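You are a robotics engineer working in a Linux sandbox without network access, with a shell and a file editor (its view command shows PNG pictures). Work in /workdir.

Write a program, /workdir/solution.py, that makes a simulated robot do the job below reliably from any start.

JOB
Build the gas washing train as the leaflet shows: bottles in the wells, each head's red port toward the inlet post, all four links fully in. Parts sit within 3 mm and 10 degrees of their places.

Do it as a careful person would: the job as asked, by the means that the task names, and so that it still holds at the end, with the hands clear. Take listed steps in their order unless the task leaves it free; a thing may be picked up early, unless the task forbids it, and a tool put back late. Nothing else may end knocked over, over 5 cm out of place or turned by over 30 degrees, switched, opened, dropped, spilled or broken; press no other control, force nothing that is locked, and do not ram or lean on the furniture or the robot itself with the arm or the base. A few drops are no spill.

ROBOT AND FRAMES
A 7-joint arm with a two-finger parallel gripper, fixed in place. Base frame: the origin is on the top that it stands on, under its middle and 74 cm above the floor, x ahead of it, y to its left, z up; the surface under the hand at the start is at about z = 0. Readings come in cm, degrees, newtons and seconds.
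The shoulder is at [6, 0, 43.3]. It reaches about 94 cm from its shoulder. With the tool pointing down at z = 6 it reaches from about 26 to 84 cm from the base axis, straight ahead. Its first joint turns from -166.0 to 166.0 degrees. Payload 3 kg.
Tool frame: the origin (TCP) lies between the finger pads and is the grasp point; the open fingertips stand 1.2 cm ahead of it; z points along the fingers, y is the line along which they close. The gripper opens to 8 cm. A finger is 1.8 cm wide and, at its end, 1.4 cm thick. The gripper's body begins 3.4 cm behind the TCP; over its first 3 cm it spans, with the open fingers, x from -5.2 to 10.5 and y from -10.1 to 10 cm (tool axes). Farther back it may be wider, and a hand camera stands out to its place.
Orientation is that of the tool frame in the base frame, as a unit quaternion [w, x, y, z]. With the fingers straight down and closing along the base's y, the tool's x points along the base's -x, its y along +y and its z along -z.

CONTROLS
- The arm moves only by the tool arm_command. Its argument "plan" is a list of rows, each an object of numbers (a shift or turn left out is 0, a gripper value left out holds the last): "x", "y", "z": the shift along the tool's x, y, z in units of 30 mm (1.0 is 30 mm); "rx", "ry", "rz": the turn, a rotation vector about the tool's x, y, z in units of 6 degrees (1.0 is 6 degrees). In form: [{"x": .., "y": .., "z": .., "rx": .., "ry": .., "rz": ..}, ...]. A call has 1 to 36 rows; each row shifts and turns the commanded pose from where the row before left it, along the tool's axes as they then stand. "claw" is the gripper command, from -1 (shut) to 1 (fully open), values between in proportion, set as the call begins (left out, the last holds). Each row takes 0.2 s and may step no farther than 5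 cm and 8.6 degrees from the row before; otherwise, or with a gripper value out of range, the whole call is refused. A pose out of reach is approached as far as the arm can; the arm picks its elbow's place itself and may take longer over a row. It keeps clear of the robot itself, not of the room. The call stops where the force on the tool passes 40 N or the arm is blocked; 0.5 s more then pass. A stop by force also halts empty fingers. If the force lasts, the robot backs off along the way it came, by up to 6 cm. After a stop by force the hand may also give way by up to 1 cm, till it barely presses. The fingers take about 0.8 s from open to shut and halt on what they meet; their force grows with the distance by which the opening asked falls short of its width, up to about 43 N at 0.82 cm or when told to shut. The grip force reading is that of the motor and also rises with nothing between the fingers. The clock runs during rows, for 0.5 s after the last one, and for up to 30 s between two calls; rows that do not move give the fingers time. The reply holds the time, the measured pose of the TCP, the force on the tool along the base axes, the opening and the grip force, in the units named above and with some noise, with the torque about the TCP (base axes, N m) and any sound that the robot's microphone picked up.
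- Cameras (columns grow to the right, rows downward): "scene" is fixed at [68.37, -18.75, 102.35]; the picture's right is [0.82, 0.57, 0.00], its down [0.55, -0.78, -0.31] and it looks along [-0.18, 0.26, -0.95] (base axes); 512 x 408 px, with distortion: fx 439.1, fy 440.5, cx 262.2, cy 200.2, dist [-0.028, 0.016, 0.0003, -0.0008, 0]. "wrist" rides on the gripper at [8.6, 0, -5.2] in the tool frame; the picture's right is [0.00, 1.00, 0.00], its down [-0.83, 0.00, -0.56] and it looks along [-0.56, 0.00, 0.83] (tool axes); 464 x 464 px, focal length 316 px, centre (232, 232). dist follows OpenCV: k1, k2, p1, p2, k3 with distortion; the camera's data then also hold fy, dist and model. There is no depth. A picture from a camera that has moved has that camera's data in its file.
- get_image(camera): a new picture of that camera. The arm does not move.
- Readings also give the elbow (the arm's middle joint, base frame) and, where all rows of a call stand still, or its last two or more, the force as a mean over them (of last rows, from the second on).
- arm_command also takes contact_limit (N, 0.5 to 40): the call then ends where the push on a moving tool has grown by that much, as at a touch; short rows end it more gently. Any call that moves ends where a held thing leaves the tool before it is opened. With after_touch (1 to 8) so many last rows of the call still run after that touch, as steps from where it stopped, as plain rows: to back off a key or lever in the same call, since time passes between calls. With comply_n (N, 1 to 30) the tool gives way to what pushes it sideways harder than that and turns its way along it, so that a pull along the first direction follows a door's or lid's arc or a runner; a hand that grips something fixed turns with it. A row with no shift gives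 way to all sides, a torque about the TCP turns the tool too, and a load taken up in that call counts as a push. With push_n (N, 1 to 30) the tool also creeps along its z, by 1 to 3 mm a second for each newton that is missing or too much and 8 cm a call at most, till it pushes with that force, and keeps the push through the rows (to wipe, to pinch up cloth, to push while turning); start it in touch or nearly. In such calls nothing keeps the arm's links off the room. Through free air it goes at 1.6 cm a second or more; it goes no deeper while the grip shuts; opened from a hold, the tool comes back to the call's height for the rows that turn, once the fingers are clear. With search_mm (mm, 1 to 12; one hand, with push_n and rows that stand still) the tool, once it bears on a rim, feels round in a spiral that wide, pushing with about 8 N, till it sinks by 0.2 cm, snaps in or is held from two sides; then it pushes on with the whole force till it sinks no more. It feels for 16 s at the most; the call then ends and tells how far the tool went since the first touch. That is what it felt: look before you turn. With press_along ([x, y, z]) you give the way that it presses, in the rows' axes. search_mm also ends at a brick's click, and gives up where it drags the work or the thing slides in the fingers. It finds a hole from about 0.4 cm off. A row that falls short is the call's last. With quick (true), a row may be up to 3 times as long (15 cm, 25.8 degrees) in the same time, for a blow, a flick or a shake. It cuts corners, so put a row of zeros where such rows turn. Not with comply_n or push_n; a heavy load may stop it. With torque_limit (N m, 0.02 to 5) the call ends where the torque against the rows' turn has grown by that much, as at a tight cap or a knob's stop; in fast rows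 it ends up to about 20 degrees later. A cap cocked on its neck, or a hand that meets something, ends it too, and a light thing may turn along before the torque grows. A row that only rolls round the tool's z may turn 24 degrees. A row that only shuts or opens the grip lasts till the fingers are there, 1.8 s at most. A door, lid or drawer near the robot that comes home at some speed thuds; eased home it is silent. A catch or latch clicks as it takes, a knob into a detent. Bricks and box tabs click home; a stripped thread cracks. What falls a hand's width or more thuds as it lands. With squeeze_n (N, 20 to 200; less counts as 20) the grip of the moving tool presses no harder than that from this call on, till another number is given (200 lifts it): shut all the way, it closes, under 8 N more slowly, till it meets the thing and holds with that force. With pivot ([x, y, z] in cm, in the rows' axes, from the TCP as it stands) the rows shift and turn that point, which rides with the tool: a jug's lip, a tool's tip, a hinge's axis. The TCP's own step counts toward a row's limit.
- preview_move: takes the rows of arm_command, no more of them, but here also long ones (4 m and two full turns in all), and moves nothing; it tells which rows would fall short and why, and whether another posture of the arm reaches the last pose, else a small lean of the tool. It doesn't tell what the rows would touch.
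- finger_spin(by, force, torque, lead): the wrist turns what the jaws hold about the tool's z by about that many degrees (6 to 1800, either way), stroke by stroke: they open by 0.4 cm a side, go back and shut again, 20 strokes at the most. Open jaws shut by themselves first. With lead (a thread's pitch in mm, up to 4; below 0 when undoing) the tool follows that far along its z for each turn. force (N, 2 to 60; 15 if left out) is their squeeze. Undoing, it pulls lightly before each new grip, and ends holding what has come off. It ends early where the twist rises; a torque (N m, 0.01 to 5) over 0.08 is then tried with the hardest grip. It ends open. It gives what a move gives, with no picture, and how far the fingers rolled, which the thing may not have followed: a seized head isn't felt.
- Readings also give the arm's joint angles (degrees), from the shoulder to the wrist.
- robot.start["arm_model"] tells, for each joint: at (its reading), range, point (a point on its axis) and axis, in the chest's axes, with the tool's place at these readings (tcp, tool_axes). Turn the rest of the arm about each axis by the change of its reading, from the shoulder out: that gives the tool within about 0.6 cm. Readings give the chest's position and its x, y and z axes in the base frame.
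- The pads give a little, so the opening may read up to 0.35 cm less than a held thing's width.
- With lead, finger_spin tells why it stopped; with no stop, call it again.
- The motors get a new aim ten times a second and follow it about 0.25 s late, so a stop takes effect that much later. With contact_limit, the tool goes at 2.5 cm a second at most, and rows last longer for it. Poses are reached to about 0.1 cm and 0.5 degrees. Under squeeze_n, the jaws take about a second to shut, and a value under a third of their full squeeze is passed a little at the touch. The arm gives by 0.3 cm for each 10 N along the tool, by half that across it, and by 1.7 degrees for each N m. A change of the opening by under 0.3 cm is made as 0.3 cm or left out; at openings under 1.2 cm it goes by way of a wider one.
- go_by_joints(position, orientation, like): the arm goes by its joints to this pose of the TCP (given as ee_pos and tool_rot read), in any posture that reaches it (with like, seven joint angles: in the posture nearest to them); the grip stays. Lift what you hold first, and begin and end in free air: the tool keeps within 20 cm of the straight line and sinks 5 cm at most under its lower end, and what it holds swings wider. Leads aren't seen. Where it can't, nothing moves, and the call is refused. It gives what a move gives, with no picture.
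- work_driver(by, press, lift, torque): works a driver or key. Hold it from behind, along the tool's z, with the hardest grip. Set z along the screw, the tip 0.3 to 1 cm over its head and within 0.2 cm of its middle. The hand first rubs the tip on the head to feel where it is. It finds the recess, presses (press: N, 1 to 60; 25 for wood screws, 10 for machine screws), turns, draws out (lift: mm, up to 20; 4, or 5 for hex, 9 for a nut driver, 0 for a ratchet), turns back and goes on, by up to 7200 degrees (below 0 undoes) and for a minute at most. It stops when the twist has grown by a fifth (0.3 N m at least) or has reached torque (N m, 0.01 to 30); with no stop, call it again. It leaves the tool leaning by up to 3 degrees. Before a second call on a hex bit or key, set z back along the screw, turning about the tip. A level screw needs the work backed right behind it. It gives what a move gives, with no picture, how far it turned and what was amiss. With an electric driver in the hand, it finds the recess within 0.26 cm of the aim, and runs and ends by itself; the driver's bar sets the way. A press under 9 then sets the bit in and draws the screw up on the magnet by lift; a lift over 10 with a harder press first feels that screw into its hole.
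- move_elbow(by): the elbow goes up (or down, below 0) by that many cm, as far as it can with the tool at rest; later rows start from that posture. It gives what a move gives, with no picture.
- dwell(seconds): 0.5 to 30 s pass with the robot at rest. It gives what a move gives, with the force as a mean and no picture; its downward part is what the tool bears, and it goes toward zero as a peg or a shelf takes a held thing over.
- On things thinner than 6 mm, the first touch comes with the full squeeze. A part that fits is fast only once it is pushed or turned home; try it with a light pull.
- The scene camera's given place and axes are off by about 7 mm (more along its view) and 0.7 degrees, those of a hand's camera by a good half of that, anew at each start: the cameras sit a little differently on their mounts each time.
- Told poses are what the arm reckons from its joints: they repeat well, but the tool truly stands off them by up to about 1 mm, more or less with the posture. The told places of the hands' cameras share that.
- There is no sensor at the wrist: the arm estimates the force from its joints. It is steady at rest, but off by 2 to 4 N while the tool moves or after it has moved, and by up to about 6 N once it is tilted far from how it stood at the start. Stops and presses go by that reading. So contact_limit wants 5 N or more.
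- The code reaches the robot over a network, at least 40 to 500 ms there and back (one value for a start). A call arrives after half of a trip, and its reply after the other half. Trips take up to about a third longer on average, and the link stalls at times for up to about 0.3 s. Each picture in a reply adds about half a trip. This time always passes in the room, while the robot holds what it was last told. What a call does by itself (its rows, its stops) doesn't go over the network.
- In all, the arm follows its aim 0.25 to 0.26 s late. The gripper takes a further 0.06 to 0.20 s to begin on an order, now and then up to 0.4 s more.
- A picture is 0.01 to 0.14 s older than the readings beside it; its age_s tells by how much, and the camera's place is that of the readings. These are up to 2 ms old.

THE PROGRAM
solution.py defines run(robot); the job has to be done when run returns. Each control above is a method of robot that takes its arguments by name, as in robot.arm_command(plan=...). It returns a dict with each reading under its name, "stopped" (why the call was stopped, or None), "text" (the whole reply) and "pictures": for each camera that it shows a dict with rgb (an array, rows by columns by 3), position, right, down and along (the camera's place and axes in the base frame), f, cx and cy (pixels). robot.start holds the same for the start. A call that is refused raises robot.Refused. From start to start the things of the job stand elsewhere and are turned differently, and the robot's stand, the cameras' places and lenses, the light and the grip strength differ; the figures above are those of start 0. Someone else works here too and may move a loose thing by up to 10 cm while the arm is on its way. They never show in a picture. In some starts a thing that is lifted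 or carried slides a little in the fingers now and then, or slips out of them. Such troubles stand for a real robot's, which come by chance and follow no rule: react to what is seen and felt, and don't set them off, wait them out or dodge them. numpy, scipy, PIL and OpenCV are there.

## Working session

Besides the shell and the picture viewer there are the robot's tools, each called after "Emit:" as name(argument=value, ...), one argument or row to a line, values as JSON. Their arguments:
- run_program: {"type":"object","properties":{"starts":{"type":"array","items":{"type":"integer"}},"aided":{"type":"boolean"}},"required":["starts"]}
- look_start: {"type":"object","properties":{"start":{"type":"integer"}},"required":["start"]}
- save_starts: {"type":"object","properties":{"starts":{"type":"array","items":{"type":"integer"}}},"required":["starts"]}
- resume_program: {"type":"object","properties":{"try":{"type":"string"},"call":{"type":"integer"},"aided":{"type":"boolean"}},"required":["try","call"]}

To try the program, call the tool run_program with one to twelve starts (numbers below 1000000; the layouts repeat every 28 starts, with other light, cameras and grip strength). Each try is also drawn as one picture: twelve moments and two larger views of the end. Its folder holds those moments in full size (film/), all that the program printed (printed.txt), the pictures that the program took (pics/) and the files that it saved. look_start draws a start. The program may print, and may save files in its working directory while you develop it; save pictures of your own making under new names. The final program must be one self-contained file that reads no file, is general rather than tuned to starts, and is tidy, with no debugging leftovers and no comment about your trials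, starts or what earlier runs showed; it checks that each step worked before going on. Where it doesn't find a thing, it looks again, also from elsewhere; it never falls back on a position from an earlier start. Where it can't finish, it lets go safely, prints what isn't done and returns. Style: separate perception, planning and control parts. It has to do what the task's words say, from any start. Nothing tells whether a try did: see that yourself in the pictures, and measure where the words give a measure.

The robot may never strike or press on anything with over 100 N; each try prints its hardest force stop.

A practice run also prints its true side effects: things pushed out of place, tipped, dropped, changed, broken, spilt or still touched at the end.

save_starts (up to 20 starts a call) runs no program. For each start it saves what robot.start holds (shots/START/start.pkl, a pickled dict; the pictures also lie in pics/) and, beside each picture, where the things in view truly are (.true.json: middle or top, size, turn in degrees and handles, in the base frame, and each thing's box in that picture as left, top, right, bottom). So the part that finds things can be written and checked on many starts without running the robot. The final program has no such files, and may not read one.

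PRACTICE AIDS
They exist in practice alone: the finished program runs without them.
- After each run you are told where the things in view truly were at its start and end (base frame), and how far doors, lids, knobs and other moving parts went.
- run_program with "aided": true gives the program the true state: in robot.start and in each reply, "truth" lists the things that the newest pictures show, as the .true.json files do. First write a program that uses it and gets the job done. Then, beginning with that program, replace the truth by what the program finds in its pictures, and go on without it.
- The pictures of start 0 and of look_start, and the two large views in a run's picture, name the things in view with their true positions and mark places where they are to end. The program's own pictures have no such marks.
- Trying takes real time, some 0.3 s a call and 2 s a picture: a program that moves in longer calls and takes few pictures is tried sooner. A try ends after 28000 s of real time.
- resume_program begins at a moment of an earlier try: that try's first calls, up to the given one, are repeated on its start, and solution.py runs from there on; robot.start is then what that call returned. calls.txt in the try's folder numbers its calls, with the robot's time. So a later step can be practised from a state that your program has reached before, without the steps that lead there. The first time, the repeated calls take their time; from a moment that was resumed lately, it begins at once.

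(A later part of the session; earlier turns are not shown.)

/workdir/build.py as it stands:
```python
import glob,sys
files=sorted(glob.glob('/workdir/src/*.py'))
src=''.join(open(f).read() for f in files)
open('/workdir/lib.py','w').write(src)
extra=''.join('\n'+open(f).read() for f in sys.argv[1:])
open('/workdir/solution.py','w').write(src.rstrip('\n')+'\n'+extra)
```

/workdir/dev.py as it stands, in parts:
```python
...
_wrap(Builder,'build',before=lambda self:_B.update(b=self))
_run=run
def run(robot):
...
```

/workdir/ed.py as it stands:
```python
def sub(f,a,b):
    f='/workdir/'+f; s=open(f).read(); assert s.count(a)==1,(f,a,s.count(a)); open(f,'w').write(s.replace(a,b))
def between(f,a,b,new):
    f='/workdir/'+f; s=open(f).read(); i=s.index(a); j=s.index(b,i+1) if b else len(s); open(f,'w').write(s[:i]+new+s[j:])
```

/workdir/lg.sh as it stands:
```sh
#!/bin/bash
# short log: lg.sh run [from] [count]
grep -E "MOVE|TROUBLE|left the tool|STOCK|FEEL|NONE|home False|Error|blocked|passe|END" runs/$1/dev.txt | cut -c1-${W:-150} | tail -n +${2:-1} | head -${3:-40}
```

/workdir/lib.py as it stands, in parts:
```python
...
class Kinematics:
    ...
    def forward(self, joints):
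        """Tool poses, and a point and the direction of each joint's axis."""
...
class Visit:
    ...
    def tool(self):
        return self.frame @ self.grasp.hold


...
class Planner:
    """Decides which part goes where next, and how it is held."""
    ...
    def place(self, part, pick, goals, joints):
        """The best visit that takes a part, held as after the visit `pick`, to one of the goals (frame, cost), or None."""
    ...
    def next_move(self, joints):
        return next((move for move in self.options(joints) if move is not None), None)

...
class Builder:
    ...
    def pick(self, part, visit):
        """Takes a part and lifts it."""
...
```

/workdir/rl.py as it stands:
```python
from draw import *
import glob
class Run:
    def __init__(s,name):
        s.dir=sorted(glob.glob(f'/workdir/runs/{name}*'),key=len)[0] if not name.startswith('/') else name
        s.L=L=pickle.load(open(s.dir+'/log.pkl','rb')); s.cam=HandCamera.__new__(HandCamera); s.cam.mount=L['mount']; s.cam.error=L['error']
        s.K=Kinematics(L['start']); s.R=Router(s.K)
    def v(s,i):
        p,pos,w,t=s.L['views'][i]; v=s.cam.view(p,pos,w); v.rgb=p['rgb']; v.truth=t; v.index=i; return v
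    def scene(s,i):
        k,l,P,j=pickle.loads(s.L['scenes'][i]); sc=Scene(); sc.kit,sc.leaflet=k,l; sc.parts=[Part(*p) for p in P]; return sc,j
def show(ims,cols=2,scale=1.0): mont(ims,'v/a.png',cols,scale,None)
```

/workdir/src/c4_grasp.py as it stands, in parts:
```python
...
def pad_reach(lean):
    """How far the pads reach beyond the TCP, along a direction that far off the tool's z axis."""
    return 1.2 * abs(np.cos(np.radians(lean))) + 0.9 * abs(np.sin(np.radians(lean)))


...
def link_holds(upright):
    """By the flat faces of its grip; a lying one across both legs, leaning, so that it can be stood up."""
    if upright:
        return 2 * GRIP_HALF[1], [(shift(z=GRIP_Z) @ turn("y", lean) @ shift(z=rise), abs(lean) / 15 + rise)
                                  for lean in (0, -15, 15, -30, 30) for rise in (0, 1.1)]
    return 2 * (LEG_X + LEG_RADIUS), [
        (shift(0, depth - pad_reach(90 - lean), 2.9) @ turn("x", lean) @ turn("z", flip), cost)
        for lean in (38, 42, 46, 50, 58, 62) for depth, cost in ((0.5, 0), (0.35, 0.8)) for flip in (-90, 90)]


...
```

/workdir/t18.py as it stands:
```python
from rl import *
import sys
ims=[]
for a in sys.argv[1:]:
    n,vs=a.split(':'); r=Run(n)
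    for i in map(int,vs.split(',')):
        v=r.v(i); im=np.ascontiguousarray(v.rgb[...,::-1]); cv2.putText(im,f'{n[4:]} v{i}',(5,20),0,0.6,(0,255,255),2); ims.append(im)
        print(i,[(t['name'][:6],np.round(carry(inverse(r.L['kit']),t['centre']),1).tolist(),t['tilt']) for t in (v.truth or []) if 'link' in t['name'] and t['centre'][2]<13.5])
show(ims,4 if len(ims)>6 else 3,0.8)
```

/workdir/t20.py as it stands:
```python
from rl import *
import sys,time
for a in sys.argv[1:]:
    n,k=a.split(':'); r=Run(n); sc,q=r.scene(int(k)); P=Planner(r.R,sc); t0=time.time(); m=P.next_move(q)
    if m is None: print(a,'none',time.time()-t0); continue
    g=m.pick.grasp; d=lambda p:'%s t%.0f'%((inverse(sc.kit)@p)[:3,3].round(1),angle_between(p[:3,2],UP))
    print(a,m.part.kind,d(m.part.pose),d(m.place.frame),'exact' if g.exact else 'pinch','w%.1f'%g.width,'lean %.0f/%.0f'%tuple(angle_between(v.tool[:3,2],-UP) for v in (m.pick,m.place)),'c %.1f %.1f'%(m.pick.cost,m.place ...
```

```bash
cd /workdir && export OMP_NUM_THREADS=1 && python3 - <<'EOF'
import sys; sys.path.insert(0,'/workdir')
from ed import *
sub('src/c4_grasp.py',"pad_reach(90 - lean), 2.9)","pad_reach(90 - lean), 3.0)")
sub('src/c4_grasp.py',"for lean in (38, 42, 46, 50, 58, 62) for depth","for lean in (38, 40, 50, 54, 58, 61) for depth")
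EOF
python3 build.py dev.py && python3 t20.py 018_start14:14 018_start14:13 018_start0:12 018_start10:17 && (nohup python3 t6.py 0 2 5 6 7 8 9 10 11 12 > o1.txt 2>&1 &) && (nohup python3 t6.py 14 15 16 17 18 19 20 21 23 24 > o2.txt 2>&1 &) ; sleep 480; cat o1.txt o2.txt | cut -c1-140
```

```text
018_start14:14 link [-21.7   3.7   1.6] t90 [-29.8   6.    1.6] t90 pinch w1.8 lean 3/3 c 1.9 1.6 [   5.   17.   12.  163.  -46.    3. -111.] [   5.   19.    7.  161. -105.   -0.   26.] 9s
018_start14:13 link [11.6 11.6  1.1] t93 [-29.8   6.    1.6] t90 pinch w1.8 lean 15/1 c 2.0 2.1 [ 28.  48.  -8.  94. -13.  42. -79.] [ 11.  17.   2. 162. -96.  -1.  18.] 8s
018_start0:12 link [-5.9 10.3  1.9] t104 [-26.8   6.    1.6] t90 pinch w0.6 lean 26/9 c 3.4 1.0 [ 45.  32. -13. 124. -26.  40. -44.] [ 56.  18. -11. 157.  38.  16.   7.] 8s
018_start10:17 link [-18.6   4.8   5.5] t179 [-22.6  -9.    1.6] t90 pinch w4.4 lean 41/50 c 6.1 3.6 [  24.   21.   12.  144.  -38.   56. -194.] [  23.   17.   -3.  166. -102.   50.    4.] 8s
0 0 link (17.6,-7.4,1.0) t0 -> (12.0,9.0,1.0) PINCH o7.9 s0.00 a7 w4.4 lean 25/25 c 2.4 1.7 r 1 3 21s
0 12 link (-6.0,10.3,1.6) t100 -> (-26.8,6.0,1.6) PINCH o7.6 s0.11 a5 w4.4 lean 11/0 c 3.3 1.3 r 2 2 9s
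0 13 link (-26.8,6.0,1.6) t90 -> (-21.5,2.0,1.0)  w4.4 lean 29/61 c 0.9 1.9 r 2 3 2s
0 done 15 moves 102s
2 0 link (6.8,-7.3,1.0) t0 -> (12.0,9.0,1.0)  w1.3 lean 0/0 c 0.8 1.4 r 1 2 9s
2 1 link (-2.4,-8.2,1.0) t0 -> (-18.0,9.0,1.0)  w1.3 lean 15/15 c 1.8 1.9 r 1 3 9s
2 13 link (30.9,-11.2,1.6) t90 -> (-26.8,-7.5,1.6) PINCH o7.9 s0.00 a10 w1.8 lean 10/9 c 6.0 2.5 r 1 2 15s
2 14 link (-26.8,-7.5,1.6) t90 -> (-18.0,-14.5,1.0)  w4.4 lean 29/61 c 1.0 3.6 r 3 3 3s
2 done 16 moves 42s
5 0 bottle (-31.9,-19.5,1.8) t91 -> (-27.5,1.7,2.6) PINCH o5.7 s0.00 a0 w3.2 lean 1/0 c 2.3 3.3 r 1 4 36s
5 1 bottle (-27.5,1.7,2.6) t90 -> SEAT  w3.2 lean 40/50 c 1.0 1.0 r 2 3 7s
5 11 link (-9.3,-7.9,1.0) t0 -> (-18.0,9.0,1.0) PINCH o6.3 s0.00 a0 w4.4 lean 10/10 c 1.2 0.6 r 1 3 22s
5 13 link (2.8,11.6,1.6) t90 -> (-21.5,-12.2,1.6) PINCH o7.7 s0.00 a2 w4.4 lean 15/15 c 2.2 1.7 r 2 3 12s
5 14 link (-21.5,-12.2,1.6) t90 -> (-18.0,9.0,1.0)  w4.4 lean 50/40 c 1.1 1.5 r 3 3 4s
5 done 16 moves 130s
6 0 link (2.0,-6.8,1.0) t0 -> (12.0,9.0,1.0)  w1.3 lean 0/0 c 1.8 1.6 r 1 2 10s
6 1 link (-7.4,-9.2,1.0) t0 -> (-21.5,-14.5,1.0)  w1.3 lean 30/30 c 2.5 2.0 r 1 2 10s
6 3 bottle (-14.2,12.8,1.6) t90 -> (-26.7,2.3,2.6) PINCH o5.0 s0.00 a0 w3.2 lean 7/7 c 0.9 1.4 r 1 2 4s
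6 4 bottle (-26.7,2.3,2.6) t90 -> SEAT  w3.2 lean 32/58 c 1.3 1.4 r 2 3 1s
6 done 15 moves 31s
7 2 bottle (-32.2,-14.7,1.6) t90 -> (-7.7,9.0,2.6) PINCH o5.0 s0.00 a9 w3.2 lean 19/20 c 3.5 4.2 r 1 2 4s
7 3 bottle (-7.7,9.0,2.6) t90 -> SEAT  w3.2 lean 52/38 c 2.5 1.8 r 2 3 1s
7 12 link (-12.1,-16.8,1.1) t96 -> (-22.6,-9.0,1.6) PINCH o7.7 s0.00 a6 w4.4 lean 12/6 c 2.0 0.9 r 2 2 9s
7 13 link (-22.6,-9.0,1.6) t90 -> (-18.0,-7.5,1.0)  w4.4 lean 50/40 c 0.8 1.4 r 2 3 2s
7 done 15 moves 27s
8 0 link (-0.1,-10.4,1.0) t0 -> (-18.0,-14.5,1.0)  w1.3 lean 0/0 c 0.2 1.9 r 1 2 10s
8 12 link (12.6,-16.5,0.9) t91 -> (-22.6,-9.0,1.6) PINCH o3.1 s0.00 a6 w1.8 lean 7/9 c 3.8 1.7 r 1 3 9s
8 13 link (-22.6,-9.0,1.6) t90 -> (-21.5,-14.5,1.0)  w4.4 lean 36/54 c 0.8 1.7 r 2 2 3s
8 done 15 moves 29s
9 10 link (-21.6,-16.4,1.3) t83 -> (-22.7,-9.0,1.6) PINCH o4.2 s0.02 a6 w1.8 lean 1/4 c 2.1 0.9 r 2 2 17s
9 11 link (-22.7,-9.0,1.6) t90 -> (-18.0,-7.5,1.0)  w4.4 lean 50/40 c 0.9 1.3 r 2 3 11s
9 13 link (-4.1,-17.6,0.7) t84 -> (-29.8,6.0,1.6) PINCH o5.0 s0.00 a8 w1.8 lean 7/16 c 1.7 1.7 r 2 2 9s
9 14 link (-29.8,6.0,1.6) t90 -> (-24.5,6.0,1.0)  w4.4 lean 32/58 c 0.6 1.8 r 2 3 2s
9 done 16 moves 43s
14 0 link (4.2,-7.6,1.0) t0 -> (-18.0,9.0,1.0)  w1.3 lean 0/0 c 0.3 1.4 r 1 2 9s
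14 12 link (11.6,11.6,1.0) t92 -> (-29.8,6.0,1.6) PINCH o5.3 s0.10 a10 w1.8 lean 12/5 c 2.5 2.2 r 2 3 9s
14 13 link (-29.8,6.0,1.6) t90 -> (-18.0,-14.5,1.0)  w4.4 lean 32/58 c 1.1 3.8 r 2 3 3s
14 done 15 moves 82s
15 0 link (2.3,-7.0,1.0) t0 -> (-18.0,6.0,1.0)  w1.3 lean 0/0 c 0.8 0.8 r 1 3 10s
15 1 link (-6.4,-9.4,1.0) t0 -> (-27.5,9.0,1.0)  w1.3 lean 15/15 c 1.4 1.2 r 2 3 9s
15 12 link (2.3,9.9,1.6) t90 -> (-29.8,6.0,1.6) PINCH o3.8 s0.00 a2 w1.8 lean 1/1 c 1.8 1.6 r 2 2 17s
15 13 link (-29.8,6.0,1.6) t90 -> (-21.5,2.0,1.0)  w4.4 lean 32/58 c 1.2 1.8 r 2 3 9s
15 15 link (-25.1,-17.0,1.0) t92 -> (-22.6,-9.0,1.6) PINCH o2.9 s0.21 a4 w1.8 lean 25/36 c 3.1 0.9 r 2 2 8s
15 16 link (-22.6,-9.0,1.6) t90 -> (-18.0,-7.5,1.0)  w4.4 lean 50/40 c 0.8 1.3 r 2 3 2s
15 done 18 moves 117s
16 0 link (2.1,-8.1,1.0) t0 -> (-18.0,6.0,1.0)  w1.3 lean 0/0 c 0.3 1.0 r 3 2 10s
16 12 link (-9.0,-10.4,1.0) t0 -> (-18.0,-7.5,1.0) PINCH o7.5 s0.00 a1 w4.4 lean 3/3 c 1.5 0.9 r 1 2 9s
16 done 14 moves 82s
17 0 link (-5.6,-6.7,1.0) t0 -> (-18.0,9.0,1.0)  w1.3 lean 0/0 c 1.7 0.5 r 1 3 11s
17 1 link (2.2,-8.1,1.0) t0 -> (12.0,9.0,1.0)  w1.3 lean 15/15 c 1.2 1.6 r 2 3 11s
17 2 bottle (-31.2,4.7,1.6) t90 -> (-20.8,-0.2,2.6) PINCH o6.6 s0.00 a0 w3.2 lean 2/2 c 1.6 2.4 r 2 2 4s
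17 3 bottle (-20.8,-0.2,2.6) t90 -> SEAT  w3.2 lean 40/50 c 1.4 1.0 r 2 3 1s
17 13 link (-14.8,-17.6,1.6) t90 -> (-26.8,-7.5,1.6) PINCH o4.9 s0.00 a0 w1.8 lean 2/2 c 1.6 1.3 r 2 2 43s
17 14 link (-26.8,-7.5,1.6) t90 -> (-21.5,2.0,1.0)  w4.4 lean 29/61 c 1.0 2.0 r 3 3 35s
17 16 link (31.4,-22.7,0.6) t90 -> (-26.8,-7.5,1.6) PINCH o6.5 s0.00 a19 w1.8 lean 24/23 c 6.5 2.1 r 2 2 35s
17 17 link (-26.8,-7.5,1.6) t90 -> (-21.5,2.0,1.0)  w4.4 lean 29/61 c 0.9 2.0 r 2 3 2s
17 done 19 moves 146s
18 0 link (1.9,-7.4,1.0) t0 -> (-18.0,6.0,1.0)  w1.3 lean 0/0 c 0.7 2.0 r 1 3 28s
18 1 bottle (-22.0,11.5,1.4) t82 -> (-22.4,-1.7,2.6) PINCH o5.3 s0.00 a8 w3.2 lean 2/7 c 1.3 3.8 r 1 2 12s
18 2 bottle (-22.4,-1.7,2.6) t90 -> SEAT  w3.2 lean 32/58 c 1.0 1.2 r 2 3 9s
```

```bash
cd /workdir && sed -i 's/^_run=run$/MOST_TROUBLES=6\n_run=run/' dev.py && python3 build.py dev.py
```

```text
(no output)
```

Emit:
run_program(
  starts=[8,10,14,5,6,7],
  aided=true,
)

```text
start 8: the program ran to its end; ended at 679 s after 396 calls; force stops 0; side effects: none; picture: runs/019_start8/film.png
truly, at the start (base frame, cm): gas washing bottle middle [24.2, 26.2, 5.3], turned 145.0 degrees; bottle head middle [64.8, 52.6, 6.9], turned 70.0 degrees; tube link middle [19.5, 33.3, 3.3], turned -72.0 degrees; gas washing bottle middle [31.9, 13.5, 5.3], turned 52.0 degrees; bottle head middle [60.4, 57.0, 6.9], turned 5.0 degrees; tube link middle [48.5, 43.7, 3.3], turned 151.0 degrees; gas washing bottle middle [37.3, 53.0, 5.3], turned 83.0 degrees; bottle head middle [56.0, 61.4, 6.9], turned 60.0 degrees; tube link middle [46.8, 37.3, 3.3], turned 39.0 degrees; gas washing bottle middle [26.6, 19.8, 5.3], turned 45.0 degrees; bottle head middle [51.6, 65.8, 6.9], turned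 25.0 degrees; tube link middle [60.0, 39.8, 0.9], turned -180.0 degrees; bottle block middle [39.1, 44.3, 6.9], turned 45.0 degrees; gas train leaflet middle [14.9, 62.0, 13.3], turned 55.0 degrees; gas train kit board middle [41.6, 42.6, 4.7], turned 45.0 degrees
truly, at the end (base frame, cm): gas washing bottle middle [39.5, 44.7, 6.5], turned 157.0 degrees; bottle head middle [35.6, 40.8, 8.3], turned 46.0 degrees; tube link middle [45.4, 50.6, 13.9], turned -135.0 degrees; gas washing bottle middle [35.5, 40.8, 6.5], turned -36.0 degrees; bottle head middle [43.5, 48.7, 8.3], turned 44.0 degrees; tube link middle [41.5, 46.7, 13.9], turned -135.0 degrees; gas washing bottle middle [43.5, 48.7, 6.5], turned 122.0 degrees; bottle head middle [47.5, 52.7, 8.3], turned 45.0 degrees; tube link middle [37.6, 42.8, 13.9], turned 45.0 degrees; gas washing bottle middle [47.4, 52.7, 6.5], turned -55.0 degrees; bottle head middle [39.5, 44.7, 8.3], turned 47.0 degrees; tube link middle [33.6, 38.8, 13.9], turned 44.0 degrees; bottle block middle [39.1, 44.3, 6.9], turned 45.0 degrees; gas train kit board middle [41.6, 42.6, 4.7], turned 45.0 degrees; gas train leaflet middle [14.9, 62.0, 13.3], turned 55.0 degrees
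The gas washing train is built.

start 10: the program ran to its end; ended at 1342 s after 570 calls; force stops 0; side effects: none; picture: runs/019_start10/film.png
truly, at the start (base frame, cm): bottle head middle [78.0, -3.6, 6.9], turned 25.0 degrees; tube link middle [51.4, 17.9, 3.3], turned 114.0 degrees; gas washing bottle middle [28.6, -6.2, 5.3], turned -70.0 degrees; bottle head middle [78.0, 2.6, 6.9], turned -40.0 degrees; tube link middle [54.9, 2.8, 3.3], turned -164.0 degrees; gas washing bottle middle [36.2, -3.9, 5.3], turned 56.0 degrees; bottle head middle [78.0, 8.8, 6.9], turned 15.0 degrees; tube link middle [61.3, 3.0, 3.3], turned -14.0 degrees; gas washing bottle middle [27.8, 0.2, 5.3], turned 0.0 degrees; bottle head middle [78.0, 15.0, 6.9], turned -20.0 degrees; tube link middle [60.0, -7.5, 1.7], turned -133.0 degrees; bottle block middle [54.0, 8.7, 6.9], turned 0.0 degrees; gas train kit board middle [54.5, 5.7, 4.7], turned 0.0 degrees
truly, at the end (base frame, cm): gas washing bottle middle [54.5, 8.7, 6.5], turned 98.0 degrees; bottle head middle [49.0, 8.7, 8.3], turned -1.0 degrees; tube link middle [62.9, 8.6, 13.9], turned 180.0 degrees; gas washing bottle middle [48.9, 8.7, 6.5], turned -154.0 degrees; bottle head middle [60.2, 8.6, 8.3], turned -1.0 degrees; tube link middle [51.8, 8.6, 13.9], turned 0.0 degrees; gas washing bottle middle [65.8, 8.6, 6.5], turned 20.0 degrees; bottle head middle [65.8, 8.6, 8.3], turned 1.0 degrees; tube link middle [57.4, 8.6, 13.9], turned -1.0 degrees; gas washing bottle middle [60.2, 8.7, 6.5], turned -64.0 degrees; bottle head middle [54.6, 8.7, 8.3], turned 0.0 degrees; tube link middle [46.1, 8.7, 13.9], turned 180.0 degrees; bottle block middle [54.0, 8.7, 6.9], turned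 0.0 degrees; gas train kit board middle [54.5, 5.7, 4.7], turned 0.0 degrees; gas train leaflet middle [63.5, 34.9, 13.3], turned -8.0 degrees
a link is not where it should be; looking again
The gas washing train is built.

start 14: the program ran to its end; ended at 624 s after 381 calls; force stops 0; side effects: none; picture: runs/019_start14/film.png
truly, at the start (base frame, cm): gas washing bottle middle [34.5, 5.1, 5.3], turned 117.0 degrees; bottle head middle [78.0, -3.6, 6.9], turned 25.0 degrees; tube link middle [25.8, -7.1, 3.3], turned 27.0 degrees; gas washing bottle middle [26.2, 12.8, 5.3], turned -112.0 degrees; bottle head middle [78.0, 2.6, 6.9], turned -40.0 degrees; tube link middle [58.8, 1.1, 3.3], turned -1.0 degrees; gas washing bottle middle [52.5, 15.4, 5.3], turned -114.0 degrees; bottle head middle [78.0, 8.8, 6.9], turned 15.0 degrees; tube link middle [58.1, -3.8, 3.3], turned 0.0 degrees; gas washing bottle middle [27.8, 0.2, 5.3], turned 0.0 degrees; bottle head middle [78.0, 15.0, 6.9], turned -20.0 degrees; tube link middle [68.2, 21.2, 0.9], turned -66.0 degrees; gas train leaflet middle [59.0, 36.2, 13.3], turned 5.0 degrees; bottle block middle [54.0, 8.7, 6.9], turned 0.0 degrees; gas train kit board middle [54.5, 5.7, 4.7], turned 0.0 degrees
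truly, at the end (base frame, cm): gas washing bottle middle [54.5, 8.7, 6.5], turned 0.0 degrees; bottle head middle [48.9, 8.6, 8.3], turned 0.0 degrees; tube link middle [51.7, 8.6, 13.9], turned -179.0 degrees; gas washing bottle middle [60.1, 8.7, 6.5], turned 106.0 degrees; bottle head middle [60.1, 8.7, 8.3], turned -2.0 degrees; tube link middle [63.0, 8.6, 13.9], turned 1.0 degrees; gas washing bottle middle [65.7, 8.6, 6.5], turned -128.0 degrees; bottle head middle [65.7, 8.7, 8.3], turned -2.0 degrees; tube link middle [57.4, 8.7, 13.9], turned 2.0 degrees; gas washing bottle middle [48.9, 8.6, 6.5], turned -120.0 degrees; bottle head middle [54.5, 8.6, 8.3], turned -2.0 degrees; tube link middle [46.2, 8.6, 13.9], turned -1.0 degrees; bottle block middle [54.0, 8.7, 6.9], turned 0.0 degrees; gas train kit board middle [54.5, 5.7, 4.7], turned 0.0 degrees; gas train leaflet middle [59.0, 36.2, 13.3], turned 5.0 degrees
The gas washing train is built.

start 5: the program ran to its end; ended at 785 s after 414 calls; force stops 0; side effects: none; picture: runs/019_start5/film.png
truly, at the start (base frame, cm): gas washing bottle middle [44.6, 21.5, 5.3], turned 147.0 degrees; bottle head middle [83.0, 1.4, 6.9], turned 25.0 degrees; tube link middle [58.0, -3.6, 3.3], turned -172.0 degrees; gas washing bottle middle [23.3, -5.9, 1.6], turned 91.0 degrees; bottle head middle [83.0, 7.6, 6.9], turned -40.0 degrees; tube link middle [58.1, 4.4, 3.3], turned -118.0 degrees; gas washing bottle middle [39.4, 9.6, 5.3], turned 64.0 degrees; bottle head middle [83.0, 13.8, 6.9], turned 15.0 degrees; tube link middle [50.3, 5.8, 3.3], turned 9.0 degrees; gas washing bottle middle [32.8, 5.2, 5.3], turned 0.0 degrees; bottle head middle [83.0, 20.0, 6.9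], turned -20.0 degrees; tube link middle [63.9, 23.6, 1.7], turned 43.0 degrees; bottle block middle [59.0, 13.7, 6.9], turned 0.0 degrees; gas train kit board middle [59.5, 10.7, 4.7], turned 0.0 degrees
truly, at the end (base frame, cm): gas washing bottle middle [70.8, 13.6, 6.5], turned 129.0 degrees; bottle head middle [53.9, 13.6, 8.3], turned -3.0 degrees; tube link middle [62.3, 13.6, 13.9], turned 179.0 degrees; gas washing bottle middle [59.5, 13.7, 6.5], turned 33.0 degrees; bottle head middle [65.2, 13.6, 8.3], turned 0.0 degrees; tube link middle [68.0, 13.6, 13.9], turned 179.0 degrees; gas washing bottle middle [65.2, 13.6, 6.5], turned 50.0 degrees; bottle head middle [70.8, 13.6, 8.3], turned 2.0 degrees; tube link middle [56.7, 13.6, 13.9], turned 2.0 degrees; gas washing bottle middle [53.9, 13.6, 6.5], turned -129.0 degrees; bottle head middle [59.5, 13.7, 8.3], turned 0.0 degrees; tube link middle [51.1, 13.6, 13.9], turned 0.0 degrees; bottle block middle [59.0, 13.7, 6.9], turned 0.0 degrees; gas train kit board middle [59.5, 10.7, 4.7], turned 0.0 degrees; gas train leaflet middle [61.4, 42.5, 13.3], turned -13.0 degrees
The gas washing train is built.

start 6: the program ran to its end; ended at 562 s after 362 calls; force stops 0; side effects: none; picture: runs/019_start6/film.png
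truly, at the start (base frame, cm): gas washing bottle middle [45.1, 25.7, 1.6], turned -178.0 degrees; bottle head middle [83.0, -3.6, 6.9], turned 25.0 degrees; tube link middle [39.8, 1.0, 3.3], turned 152.0 degrees; gas washing bottle middle [32.9, 15.5, 5.3], turned -154.0 degrees; bottle head middle [83.0, 2.6, 6.9], turned -40.0 degrees; tube link middle [52.2, -0.5, 3.3], turned 3.0 degrees; gas washing bottle middle [60.6, 17.1, 5.3], turned 94.0 degrees; bottle head middle [83.0, 8.8, 6.9], turned 15.0 degrees; tube link middle [61.5, 1.9, 3.3], turned -152.0 degrees; gas washing bottle middle [32.8, 0.2, 5.3], turned 0.0 degrees; bottle head middle [83.0, 15.0, 6.9], turned -20.0 degrees; tube link middle [45.0, 1.3, 3.3], turned -114.0 degrees; gas train leaflet middle [71.0, 34.1, 13.3], turned -3.0 degrees
truly, at the end (base frame, cm): gas washing bottle middle [65.2, 8.7, 6.5], turned -60.0 degrees; bottle head middle [53.9, 8.7, 8.3], turned 1.0 degrees; tube link middle [62.4, 8.7, 13.9], turned -1.0 degrees; gas washing bottle middle [53.9, 8.7, 6.5], turned -161.0 degrees; bottle head middle [65.1, 8.7, 8.3], turned 1.0 degrees; tube link middle [51.2, 8.7, 13.9], turned 1.0 degrees; gas washing bottle middle [59.5, 8.7, 6.5], turned 88.0 degrees; bottle head middle [70.7, 8.8, 8.3], turned 1.0 degrees; tube link middle [56.7, 8.8, 13.9], turned 179.0 degrees; gas washing bottle middle [70.7, 8.7, 6.5], turned -113.0 degrees; bottle head middle [59.6, 8.8, 8.3], turned 1.0 degrees; tube link middle [67.8, 8.8, 13.9], turned -180.0 degrees; bottle block middle [59.0, 8.7, 6.9], turned 0.0 degrees; gas train kit board middle [59.5, 5.7, 4.7], turned 0.0 degrees; gas train leaflet middle [71.0, 34.1, 13.3], turned -3.0 degrees
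The gas washing train is built.

start 7: the program ran to its end; ended at 722 s after 480 calls; force stops 6, the hardest at 67 N; side effects: none; picture: runs/019_start7/film.png
truly, at the start (base frame, cm): gas washing bottle middle [40.9, -6.9, 5.3], turned 149.0 degrees; bottle head middle [59.7, -57.7, 6.9], turned -20.0 degrees; tube link middle [35.2, -9.9, 3.3], turned -70.0 degrees; gas washing bottle middle [26.2, -28.1, 5.3], turned 159.0 degrees; bottle head middle [64.1, -53.3, 6.9], turned -85.0 degrees; tube link middle [43.1, -36.2, 3.3], turned -87.0 degrees; gas washing bottle middle [15.5, -17.0, 1.6], turned 44.0 degrees; bottle head middle [68.4, -48.9, 6.9], turned -30.0 degrees; tube link middle [49.5, -47.8, 3.3], turned -152.0 degrees; gas washing bottle middle [26.9, -19.5, 5.3], turned -45.0 degrees; bottle head middle [72.8, -44.5, 6.9], turned -65.0 degrees; tube link middle [30.1, -37.6, 1.1], turned 144.0 degrees; bottle block middle [51.4, -32.0, 6.9], turned -45.0 degrees; gas train leaflet middle [70.0, -11.1, 13.3], turned -48.0 degrees; gas train kit board middle [49.6, -34.5, 4.7], turned -45.0 degrees
truly, at the end (base frame, cm): gas washing bottle middle [59.7, -40.4, 6.5], turned 86.0 degrees; bottle head middle [47.8, -28.4, 8.3], turned -44.0 degrees; tube link middle [57.7, -38.4, 13.9], turned -45.0 degrees; gas washing bottle middle [47.8, -28.5, 6.5], turned 22.0 degrees; bottle head middle [55.7, -36.4, 8.3], turned -47.0 degrees; tube link middle [53.8, -34.5, 13.9], turned -45.0 degrees; gas washing bottle middle [55.7, -36.4, 6.5], turned 34.0 degrees; bottle head middle [59.6, -40.3, 8.3], turned -44.0 degrees; tube link middle [49.7, -30.4, 13.9], turned 135.0 degrees; gas washing bottle middle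 [51.8, -32.4, 6.5], turned -129.0 degrees; bottle head middle [51.8, -32.5, 8.3], turned -45.0 degrees; tube link middle [45.9, -26.5, 13.9], turned -45.0 degrees; bottle block middle [51.4, -32.0, 6.9], turned -45.0 degrees; gas train kit board middle [49.6, -34.5, 4.7], turned -45.0 degrees; gas train leaflet middle [70.0, -11.1, 13.3], turned -48.0 degrees
a move was stopped: the force on the tool passed its limit at 40 N (the readings are from after the stop); the commanded pose is now the measured one; looking again
The gas washing train is built.
```

```bash
cd /workdir; grep -n -B8 -A16 "passed its limit" runs/019_start7/dev.txt | cut -c1-210 | head -60; W=160 ./lg.sh 019_start10 1 60 | grep -v "SEAT.*cost [012]"
```

```text
30- 153.1 #89   held v27 [0.92 0.58] d [-0.01  0.    0.  ] rot [-0.  0. -0.] ERR[0.07 0.04 0.08] tt0 w 3.14
31- 156.5 #91   stop: stopped in row 9: the force on the tool changed by as much as was asked; the commanded pos F [0.6, 0.9, 0.2] w 3.14
32- 156.5 #91   home True off [ 0.07 -0.    0.02] F [0.6 0.9 0.2]
33- 159.3 #94   confirm v28 bottle  [0.86 0.  ] d [0.08 0.   0.  ] (0.00 -0.01 2.20 t0.0 y55.7) ERR[0.06 0.01 0.05] tt0
34- 159.3 #94 MOVE 2 bottle (-32.23 -14.76 1.60 t90.4 y-1.1) PARK (-27.50 -11.80 2.60 t90.0 y0.0) PINCH w3.2 lean 10/10 cost 3.2 5.8 cpu 5
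35- 170.4 #98   confirm v29 bottle  [0.78 0.75] d [-0.02  0.    0.  ] (-32.24 -14.75 1.60 t90.4 y-0.9) ERR[0.04 0.07 0.02] tt90
36- 174.0 #100   confirm v30 bottle  [0.86 0.63] d [-0.03  0.    0.  ] (-32.24 -14.72 1.62 t90.4 y-80.6) ERR[0.04 0.07 0.04] tt90
37- 185.3 #106   POSTURE [-23, -14, 4, 110, 57, 59, -50] got [-23, -8, 2, 117, 51, 48, -23]
38: 187.5 #107   stop: the force on the tool passed its limit at 40 N (the readings are from after the stop); the F [2.2, -3.1, -4.1] w 3.12
39: 187.5 #107 TROUBLE a move was stopped: the force on the tool passed its limit at 40 N (the readings are from after the stop); the commanded pose is now the measured one
40: 188.8 #108   stop: stopped in row 2: the force on the tool passed its limit at 41 N (the readings are from af F [1.9, -1.1, -3.6] w 3.12
41: 189.9 #109   stop: stopped in row 3: the force on the tool passed its limit at 47 N (the readings are from af F [1.6, 0.3, -1.1] w 3.12
42: 191.0 #110   stop: stopped in row 3: the force on the tool passed its limit at 66 N (the readings are from af F [0.4, 0.8, -0.5] w 3.12
43: 192.2 #111   stop: stopped in row 3: the force on the tool passed its limit at 67 N (the readings are from af F [0.9, -3.3, -1.6] w 3.12
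44: 193.3 #112   stop: stopped in row 3: the force on the tool passed its limit at 40 N (the readings are from af F [1.3, 0.6, 1.6] w 3.12
45- 199.4 #117   POSTURE [-38, 0, 3, 128, -3, 42, -10] got [-30, 0, -5, 128, -2, 42, -10]
46- 212.5 #124   stop: stopped in row 21: the force on the tool changed by as much as was asked; the commanded po F [-0.5, 0.3, 0.1] w 3.12
47- 215.9 #126   forget bottle (-23.65 -6.72 2.60 t90.0 y60.0)
48- 224.3 #134 STOCK 36 views; missing []
49- 224.3 #134     head (23.49 -12.31 11.40 t0.0 y23.9) level
50- 224.3 #134     head (23.49 -6.11 11.40 t0.0 y-41.2) level
51- 224.3 #134     head (23.49 0.09 11.40 t0.0 y12.7) level
52- 224.3 #134     head (23.49 6.31 11.40 t0.0 y-23.4) level
53- 224.3 #134     link (9.30 -12.40 1.00 t0.0 y72.9) level
54- 224.3 #134     link (-18.11 6.02 1.00 t0.0 y-179.1) level
55- 224.3 #134     link (-27.63 4.24 1.00 t0.0 y-25.3) level
56- 224.3 #134     bottle (-21.13 -14.99 1.00 t0.0 y50.7) level
57- 224.3 #134     bottle (-25.71 10.35 1.00 t0.0 y32.5) level
58- 224.3 #134     link (-11.98 -16.82 1.58 t102.3 y9.3) 
59- 224.3 #134     bottle (-23.68 -6.25 2.60 t90.5 y-123.2) 
60- 231.2 #140 STOCK 39 views; missing []
  63.3 #35 STOCK 16 views; missing []
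 140.2 #53   FEEL [54.52  8.57  9.36]
 535.9 #232 MOVE 9 link (7.21 -17.64 1.64 t90.0 y47.2) PARK (-26.80 6.00 1.64 t90.0 y-90.0) PINCH w0.6 lean 1/1 cost 2.6 1.9 cpu 34
 629.0 #262 STOCK 68 views; missing []
 629.0 #262 MOVE 10 link (-26.71 6.04 1.78 t91.4 y89.7) PARK (-29.80 6.00 1.64 t90.0 y90.0) PINCH w1.8 lean 13/13 cost 2.3 1.2 cpu 30
 718.9 #291 STOCK 75 views; missing []
 718.9 #291 MOVE 11 link (-29.83 6.09 1.64 t90.0 y-90.4) PARK (-18.00 -14.50 1.00 t0.0 y-0.0)  w4.4 lean 32/58 cost 0.7 3.4 cpu 24
 783.5 #313 TROUBLE a link is not where it should be
 804.2 #325 STOCK 86 views; missing []
 804.2 #325 MOVE 12 link (6.71 -5.69 1.00 t0.0 y166.0) PARK (-18.00 6.00 1.00 t0.0 y-60.0) PINCH w0.6 lean 25/25 cost 3.7 1.8 cpu 34
 889.5 #353 STOCK 93 views; missing []
 927.6 #376 MOVE 14 link (0.41 -5.89 1.00 t0.0 y15.9) PARK (-18.00 9.00 1.00 t0.0 y150.0) PINCH w4.4 lean 20/20 cost 2.2 1.2 cpu 20
1003.2 #403 STOCK 105 views; missing []
1037.8 #425 MOVE 16 link (-17.96 -18.84 4.53 t178.6 y2.2) PARK (-21.50 -12.20 1.64 t90.0 y-0.0) PINCH w0.6 lean 65/24 cost 4.7 2.4 cpu 15
1111.4 #454 STOCK 117 views; missing []
1111.4 #454 MOVE 17 link (-21.50 -12.15 1.71 t89.8 y1.1) PARK (-22.65 -9.01 1.64 t90.0 y30.0) PINCH w1.8 lean 3/2 cost 1.7 1.3 cpu 10
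1177.1 #485 STOCK 124 views; missing []
1177.1 #485 MOVE 18 link (-22.62 -8.99 1.81 t92.3 y29.0) PARK (-26.49 -9.85 1.64 t90.0 y60.0) PINCH w1.8 lean 2/1 cost 1.8 1.3 cpu 10
1255.6 #519 STOCK 131 views; missing []
1255.6 #519 MOVE 19 link (-26.42 -9.95 1.64 t90.0 y-120.6) PARK (-18.00 6.00 1.00 t0.0 y180.0)  w4.4 lean 50/40 cost 1.0 2.3 cpu 3
1341.7 #568 END cpu 344
```

```bash
cd /workdir && sed -n '/MOVE 9 /,/MOVE 12 /p' runs/019_start10/dev.txt | grep -v "ring\|level$" | cut -c1-170; sed -n '/MOVE 17 /,/MOVE 19 /p' runs/019_start10/dev.txt | grep confirm | cut -c1-170; sed -n '103,113p' runs/019_start7/calls.txt; export OMP_NUM_THREADS=1; cat > t19.py <<'EOF'
from rl import *
r=Run('019_start7'); K=r.K; sc,q=r.scene(2); P=Planner(r.R,sc); m=P.next_move(q)
print(m.pick.joints.round(),m.place.joints.round(),K.forward(m.pick.joints)[0][0][:3,3].round(1),K.forward(m.place.joints)[0][0][:3,3].round(1), m.pick.tool.round(2))
for q in ([-23, -14, 4, 110, 57, 59, -50],[-23, -8, 2, 117, 51, 48, -23]):
    T,P,A=K.forward(np.array(q,float)); print(P[0,3].round(1),P[0,5].round(1),T[0].round(2))
EOF
python3 t19.py
```

```text
 535.9 #232 MOVE 9 link (7.21 -17.64 1.64 t90.0 y47.2) PARK (-26.80 6.00 1.64 t90.0 y-90.0) PINCH w0.6 lean 1/1 cost 2.6 1.9 cpu 34
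 571.3 #236   confirm v61 link  [0.74 0.58] d [ 0.02 -0.02  0.  ] (7.25 -17.63 1.64 t90.0 y47.8) ERR[ 0.08  0.02 -0.13] tt90
 576.2 #238   confirm v62 link  [0.85 0.65] d [0.01 0.   0.  ] (7.25 -17.63 1.64 t90.0 y47.7) ERR[ 0.08  0.02 -0.13] tt90
 589.2 #243   POSTURE [12, 2, 20, 166, -22, 11, -125] got [6, 2, 27, 166, -22, 11, -125]
 607.0 #252   stop: stopped in row 19: the force on the tool changed by as much as was asked; the commanded po F [-1.1, 0.3, 0.6] w 0.52
 610.3 #254   forget link (-26.80 6.00 1.64 t90.0 y-90.0)
 629.0 #262 STOCK 68 views; missing []
 629.0 #262     link (-26.71 6.04 1.78 t91.4 y89.7) 
 629.0 #262 MOVE 10 link (-26.71 6.04 1.78 t91.4 y89.7) PARK (-29.80 6.00 1.64 t90.0 y90.0) PINCH w1.8 lean 13/13 cost 2.3 1.2 cpu 30
 666.4 #266   confirm v68 link  [0.82 0.5 ] d [0.02 0.   0.  ] (-26.69 6.07 1.78 t91.4 y89.3) ERR[-0.02 -0.08 -0.04] tt90
 670.5 #268   confirm v69 link  [0.79 0.43] d [0.05 0.03 0.  ] (-26.65 5.99 1.77 t91.2 y91.1) ERR[ 0.02 -0.09 -0.05] tt90
 680.5 #273   POSTURE [28, -1, -2, 124, -37, 61, -178] got [16, -2, 11, 124, -37, 61, -178]
 698.0 #282   stop: stopped in row 19: the force on the tool changed by as much as was asked; the commanded po F [-0.3, -0.1, 1.9] w 1.72
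 701.6 #284   forget link (-29.80 6.00 1.64 t90.0 y90.0)
 718.9 #291 STOCK 75 views; missing []
 718.9 #291 MOVE 11 link (-29.83 6.09 1.64 t90.0 y-90.4) PARK (-18.00 -14.50 1.00 t0.0 y-0.0)  w4.4 lean 32/58 cost 0.7 3.4 cpu 24
 749.3 #295   confirm v75 link  [0.79 0.69] d [-0.03 -0.02  0.  ] (-29.85 6.04 1.64 t90.0 y-90.0) ERR[ 0.02 -0.07 -0.13] tt90
 753.6 #297   confirm v76 link  [0.74 0.  ] d [-0.    0.01  0.  ] (-29.86 6.00 1.64 t90.0 y-89.1) ERR[ 0.02 -0.08 -0.13] tt90
 763.2 #302   POSTURE [-10, 5, 6, 156, 34, 60, -77] got [-3, 5, 0, 156, 34, 61, -78]
 771.0 #306   held v77 [0.88 0.  ] d [ 0.02  0.03 -0.15] rot [-0.    0.49  0.  ] ERR[ 0.02 -0.17  0.11] tt5 w 4.24
 775.3 #308   held v78 [0.88 0.  ] d [ 0.03  0.01 -0.02] rot [0. 0. 0.] ERR[ 0.02 -0.11  0.09] tt4 w 4.24
 780.2 #310   stop: stopped in row 9: the force on the tool changed by as much as was asked; the commanded pos F [0.3, 0.3, 3.1] w 4.24
 783.5 #313   confirm v79 link  [0. 0.] d [0. 0. 0.] (-18.00 -14.50 1.00 t0.0 y-0.0) ERR[0.1  4.37 0.88] tt180
 783.5 #313   forget link (-18.00 -14.50 1.00 t0.0 y-0.0)
 783.5 #313 TROUBLE a link is not where it should be
 790.5 #319   forget link (-18.32 -18.77 4.59 t175.1 y3.8)
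 804.2 #325 STOCK 86 views; missing []
 804.2 #325     link (-17.96 -18.84 4.53 t178.6 y2.2) 
 804.2 #325 MOVE 12 link (6.71 -5.69 1.00 t0.0 y166.0) PARK (-18.00 6.00 1.00 t0.0 y-60.0) PINCH w0.6 lean 25/25 cost 3.7 1.8 cpu 34
1125.2 #457   confirm v117 link  [0.82 0.5 ] d [ 0.02 -0.05  0.  ] (-21.45 -12.19 1.71 t89.8 y0.7) ERR[ 0.07 -0.07 -0.05] tt90
1129.5 #459   confirm v118 link  [0.79 0.46] d [ 0.07 -0.02  0.  ] (-21.41 -12.19 1.81 t91.8 y1.0) ERR[ 0.12 -0.06 -0.03] tt90
1193.2 #489   confirm v124 link  [0.79 0.42] d [-0.01  0.    0.  ] (-22.60 -8.97 1.81 t92.3 y28.5) ERR[ 0.08  0.03 -0.05] tt90
1197.3 #491   confirm v125 link  [0.79 0.58] d [ 0.07 -0.    0.  ] (-22.59 -9.02 1.79 t91.9 y29.8) ERR[ 0.13  0.01 -0.05] tt90
103 178.8 s arm_command
104 180.6 s arm_command
105 182.2 s go_by_joints
106 185.3 s go_by_joints
107 187.5 s go_by_joints
108 188.8 s arm_command
109 189.9 s arm_command
110 191.0 s arm_command
111 192.2 s arm_command
112 193.3 s arm_command
113 195.5 s arm_command
[-33.   8. -15. 168. 133.  13.  33.] [-46.  13. -10. 164. -83.  10. -18.] [ 18.  -19.5  13.6] [ 24.5 -20.7  12.6] [[  0.81  -0.54   0.24  17.99]
 [ -0.54  -0.84  -0.08 -19.49]
 [  0.24  -0.06  -0.97   2.06]
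 [  0.     0.     0.     1.  ]]
[ 6.5  0.4 75.9] [ 43.5 -12.3  80.1] [[-0.65 -0.36  0.67 63.43]
 [ 0.06  0.85  0.52 -7.68]
 [-0.76  0.38 -0.53 70.85]
 [ 0.    0.    0.    1.  ]]
[ 9.6 -1.2 75.7] [ 46.  -15.2  71. ] [[ -0.73   0.19   0.65  64.78]
 [  0.53   0.77   0.36 -14.59]
 [ -0.43   0.61  -0.66  58.7 ]
 [  0.     0.     0.     1.  ]]
```

View /workdir/runs/019_start7/film.png

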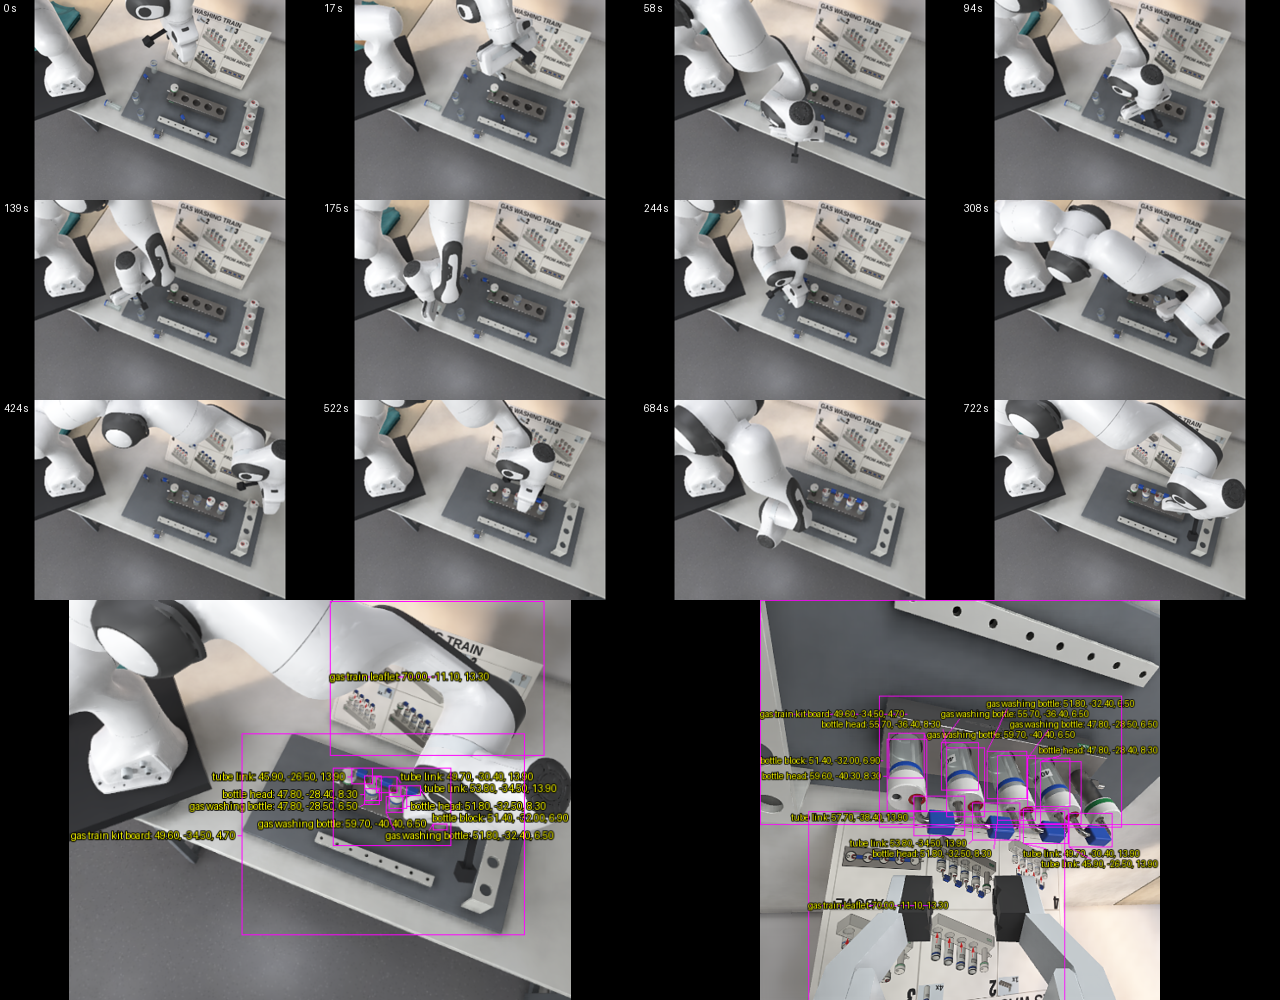

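```bash
cd /workdir && for f in runs/018_start{0,10,14} runs/019_*; do awk -v f=$f '/MOVE/{on=($0 ~ /link .* t90.0 .*PARK/ && $0 !~ /PINCH/); if(on){n++; if(n<4) print f,$3,$4,$(NF-7),$(NF-6),$(NF-5)}} on&&n<4&&/held/{print "     ",$0}' $f/dev.txt | cut -c1-150; done
```

```text
runs/018_start0 MOVE 20 w4.4 lean 32/58
       845.4 #448   held v129 [0.88 0.  ] d [ 0.05 -0.   -0.06] rot [ 0.  0. -0.] ERR[ 0.04 -0.04  0.05] tt1 w 4.25
       848.9 #450   held v130 [0.74 0.  ] d [ 0.04 -0.   -0.05] rot [ 0. -0. -0.] ERR[ 0.04 -0.08  0.14] tt1 w 4.25
runs/018_start10 MOVE 14 w4.4 lean 48/42
       990.1 #421   held v107 [0.72 0.42] d [ 0.03 -0.    0.03] rot [-0.  0. -0.] ERR[ 0.01  0.06 -0.04] tt0 w 4.26
       994.3 #423   held v108 [0.83 0.74] d [-0.03  0.01 -0.04] rot [0. 0. 0.] ERR[-0.06  0.1   0.01] tt1 w 4.26
runs/018_start14 MOVE 14 w4.4 lean 32/58
       633.6 #374   held v93 [0.83 0.  ] d [ 0.08 -0.02  0.1 ] rot [0.   4.08 0.  ] ERR[-0.03  0.1  -0.16] tt89 w 4.29
       637.0 #376   held v94 [0.62 0.  ] d [ 0.01 -0.01  0.02] rot [0. 0. 0.] ERR[-0.07  0.11 -0.2 ] tt93 w 4.29
runs/018_start14 MOVE 15 w4.4 lean 32/58
       693.6 #409   held v101 [0.88 0.  ] d [ 0.06 -0.    0.43] rot [ 0.   11.11 -0.  ] ERR[-0.09 -0.   -0.37] tt89 w 4.29
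       697.0 #411   held v102 [0.88 0.  ] d [-0.02  0.   -0.02] rot [0. 0. 0.] ERR[-0.05 -0.03 -0.41] tt100 w 4.29
runs/018_start14 MOVE 16 w4.4 lean 32/58
       745.1 #430   held v106 [0.85 0.  ] d [ 0.04 -0.02  0.09] rot [ 0.    3.46 -0.  ] ERR[-0.06  0.08 -0.12] tt89 w 4.29
       748.5 #432   held v107 [0.74 0.  ] d [ 0.02 -0.02  0.03] rot [ 0.  0. -0.] ERR[-0.09  0.02 -0.17] tt93 w 4.29
runs/019_start10 MOVE 11 w4.4 lean 32/58
       771.0 #306   held v77 [0.88 0.  ] d [ 0.02  0.03 -0.15] rot [-0.    0.49  0.  ] ERR[ 0.02 -0.17  0.11] tt5 w 4.24
       775.3 #308   held v78 [0.88 0.  ] d [ 0.03  0.01 -0.02] rot [0. 0. 0.] ERR[ 0.02 -0.11  0.09] tt4 w 4.24
runs/019_start10 MOVE 19 w4.4 lean 50/40
      1289.2 #535   held v133 [0.76 0.53] d [0.02 0.02 0.03] rot [-0. -0. -0.] ERR[ 0.01 -0.08  0.01] tt0 w 4.24
      1293.0 #537   held v134 [0.76 0.58] d [ 0.02  0.01 -0.  ] rot [0. 0. 0.] ERR[ 0.06 -0.06 -0.03] tt0 w 4.24
runs/019_start14 MOVE 13 w4.4 lean 32/58
       580.9 #345   held v85 [0.74 0.  ] d [-0.01 -0.02  0.04] rot [-0. -0.  0.] ERR[-0.03 -0.    0.06] tt1 w 4.26
       584.1 #347   held v86 [0.79 0.  ] d [-0.   -0.01  0.01] rot [-0.  0.  0.] ERR[-0.03  0.03  0.12] tt1 w 4.26
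runs/019_start5 MOVE 14 w4.4 lean 29/61
       735.2 #376   held v96 [0.79 0.  ] d [ 0.04  0.04 -0.02] rot [-0. -0. -0.] ERR[-0.08 -0.02  0.06] tt1 w 4.25
       738.9 #378   held v97 [0.82 0.  ] d [ 0.06  0.02 -0.04] rot [ 0.  0. -0.] ERR[-0.08  0.01  0.13] tt1 w 4.25
runs/019_start7 MOVE 16 w4.4 lean 36/54
       678.9 #443   held v112 [0.83 0.  ] d [ 0.03  0.01 -0.04] rot [-0. -0.  0.] ERR[-0.04  0.07  0.17] tt0 w 4.23
       682.2 #445   held v113 [0.83 0.  ] d [ 0.04  0.01 -0.03] rot [-0.  0.  0.] ERR[-0.04  0.07  0.19] tt0 w 4.23
runs/019_start8 MOVE 13 w4.4 lean 50/40
       623.7 #357   held v91 [0.62 0.75] d [ 0.01  0.03 -0.01] rot [-0.   -0.95  0.  ] ERR[-0.03 -0.05  0.09] tt0 w 4.23
       627.7 #359   held v92 [0.68 0.8 ] d [-0.    0.01 -0.01] rot [ 0. -0.  0.] ERR[-0.07 -0.02  0.04] tt1 w 4.23
```

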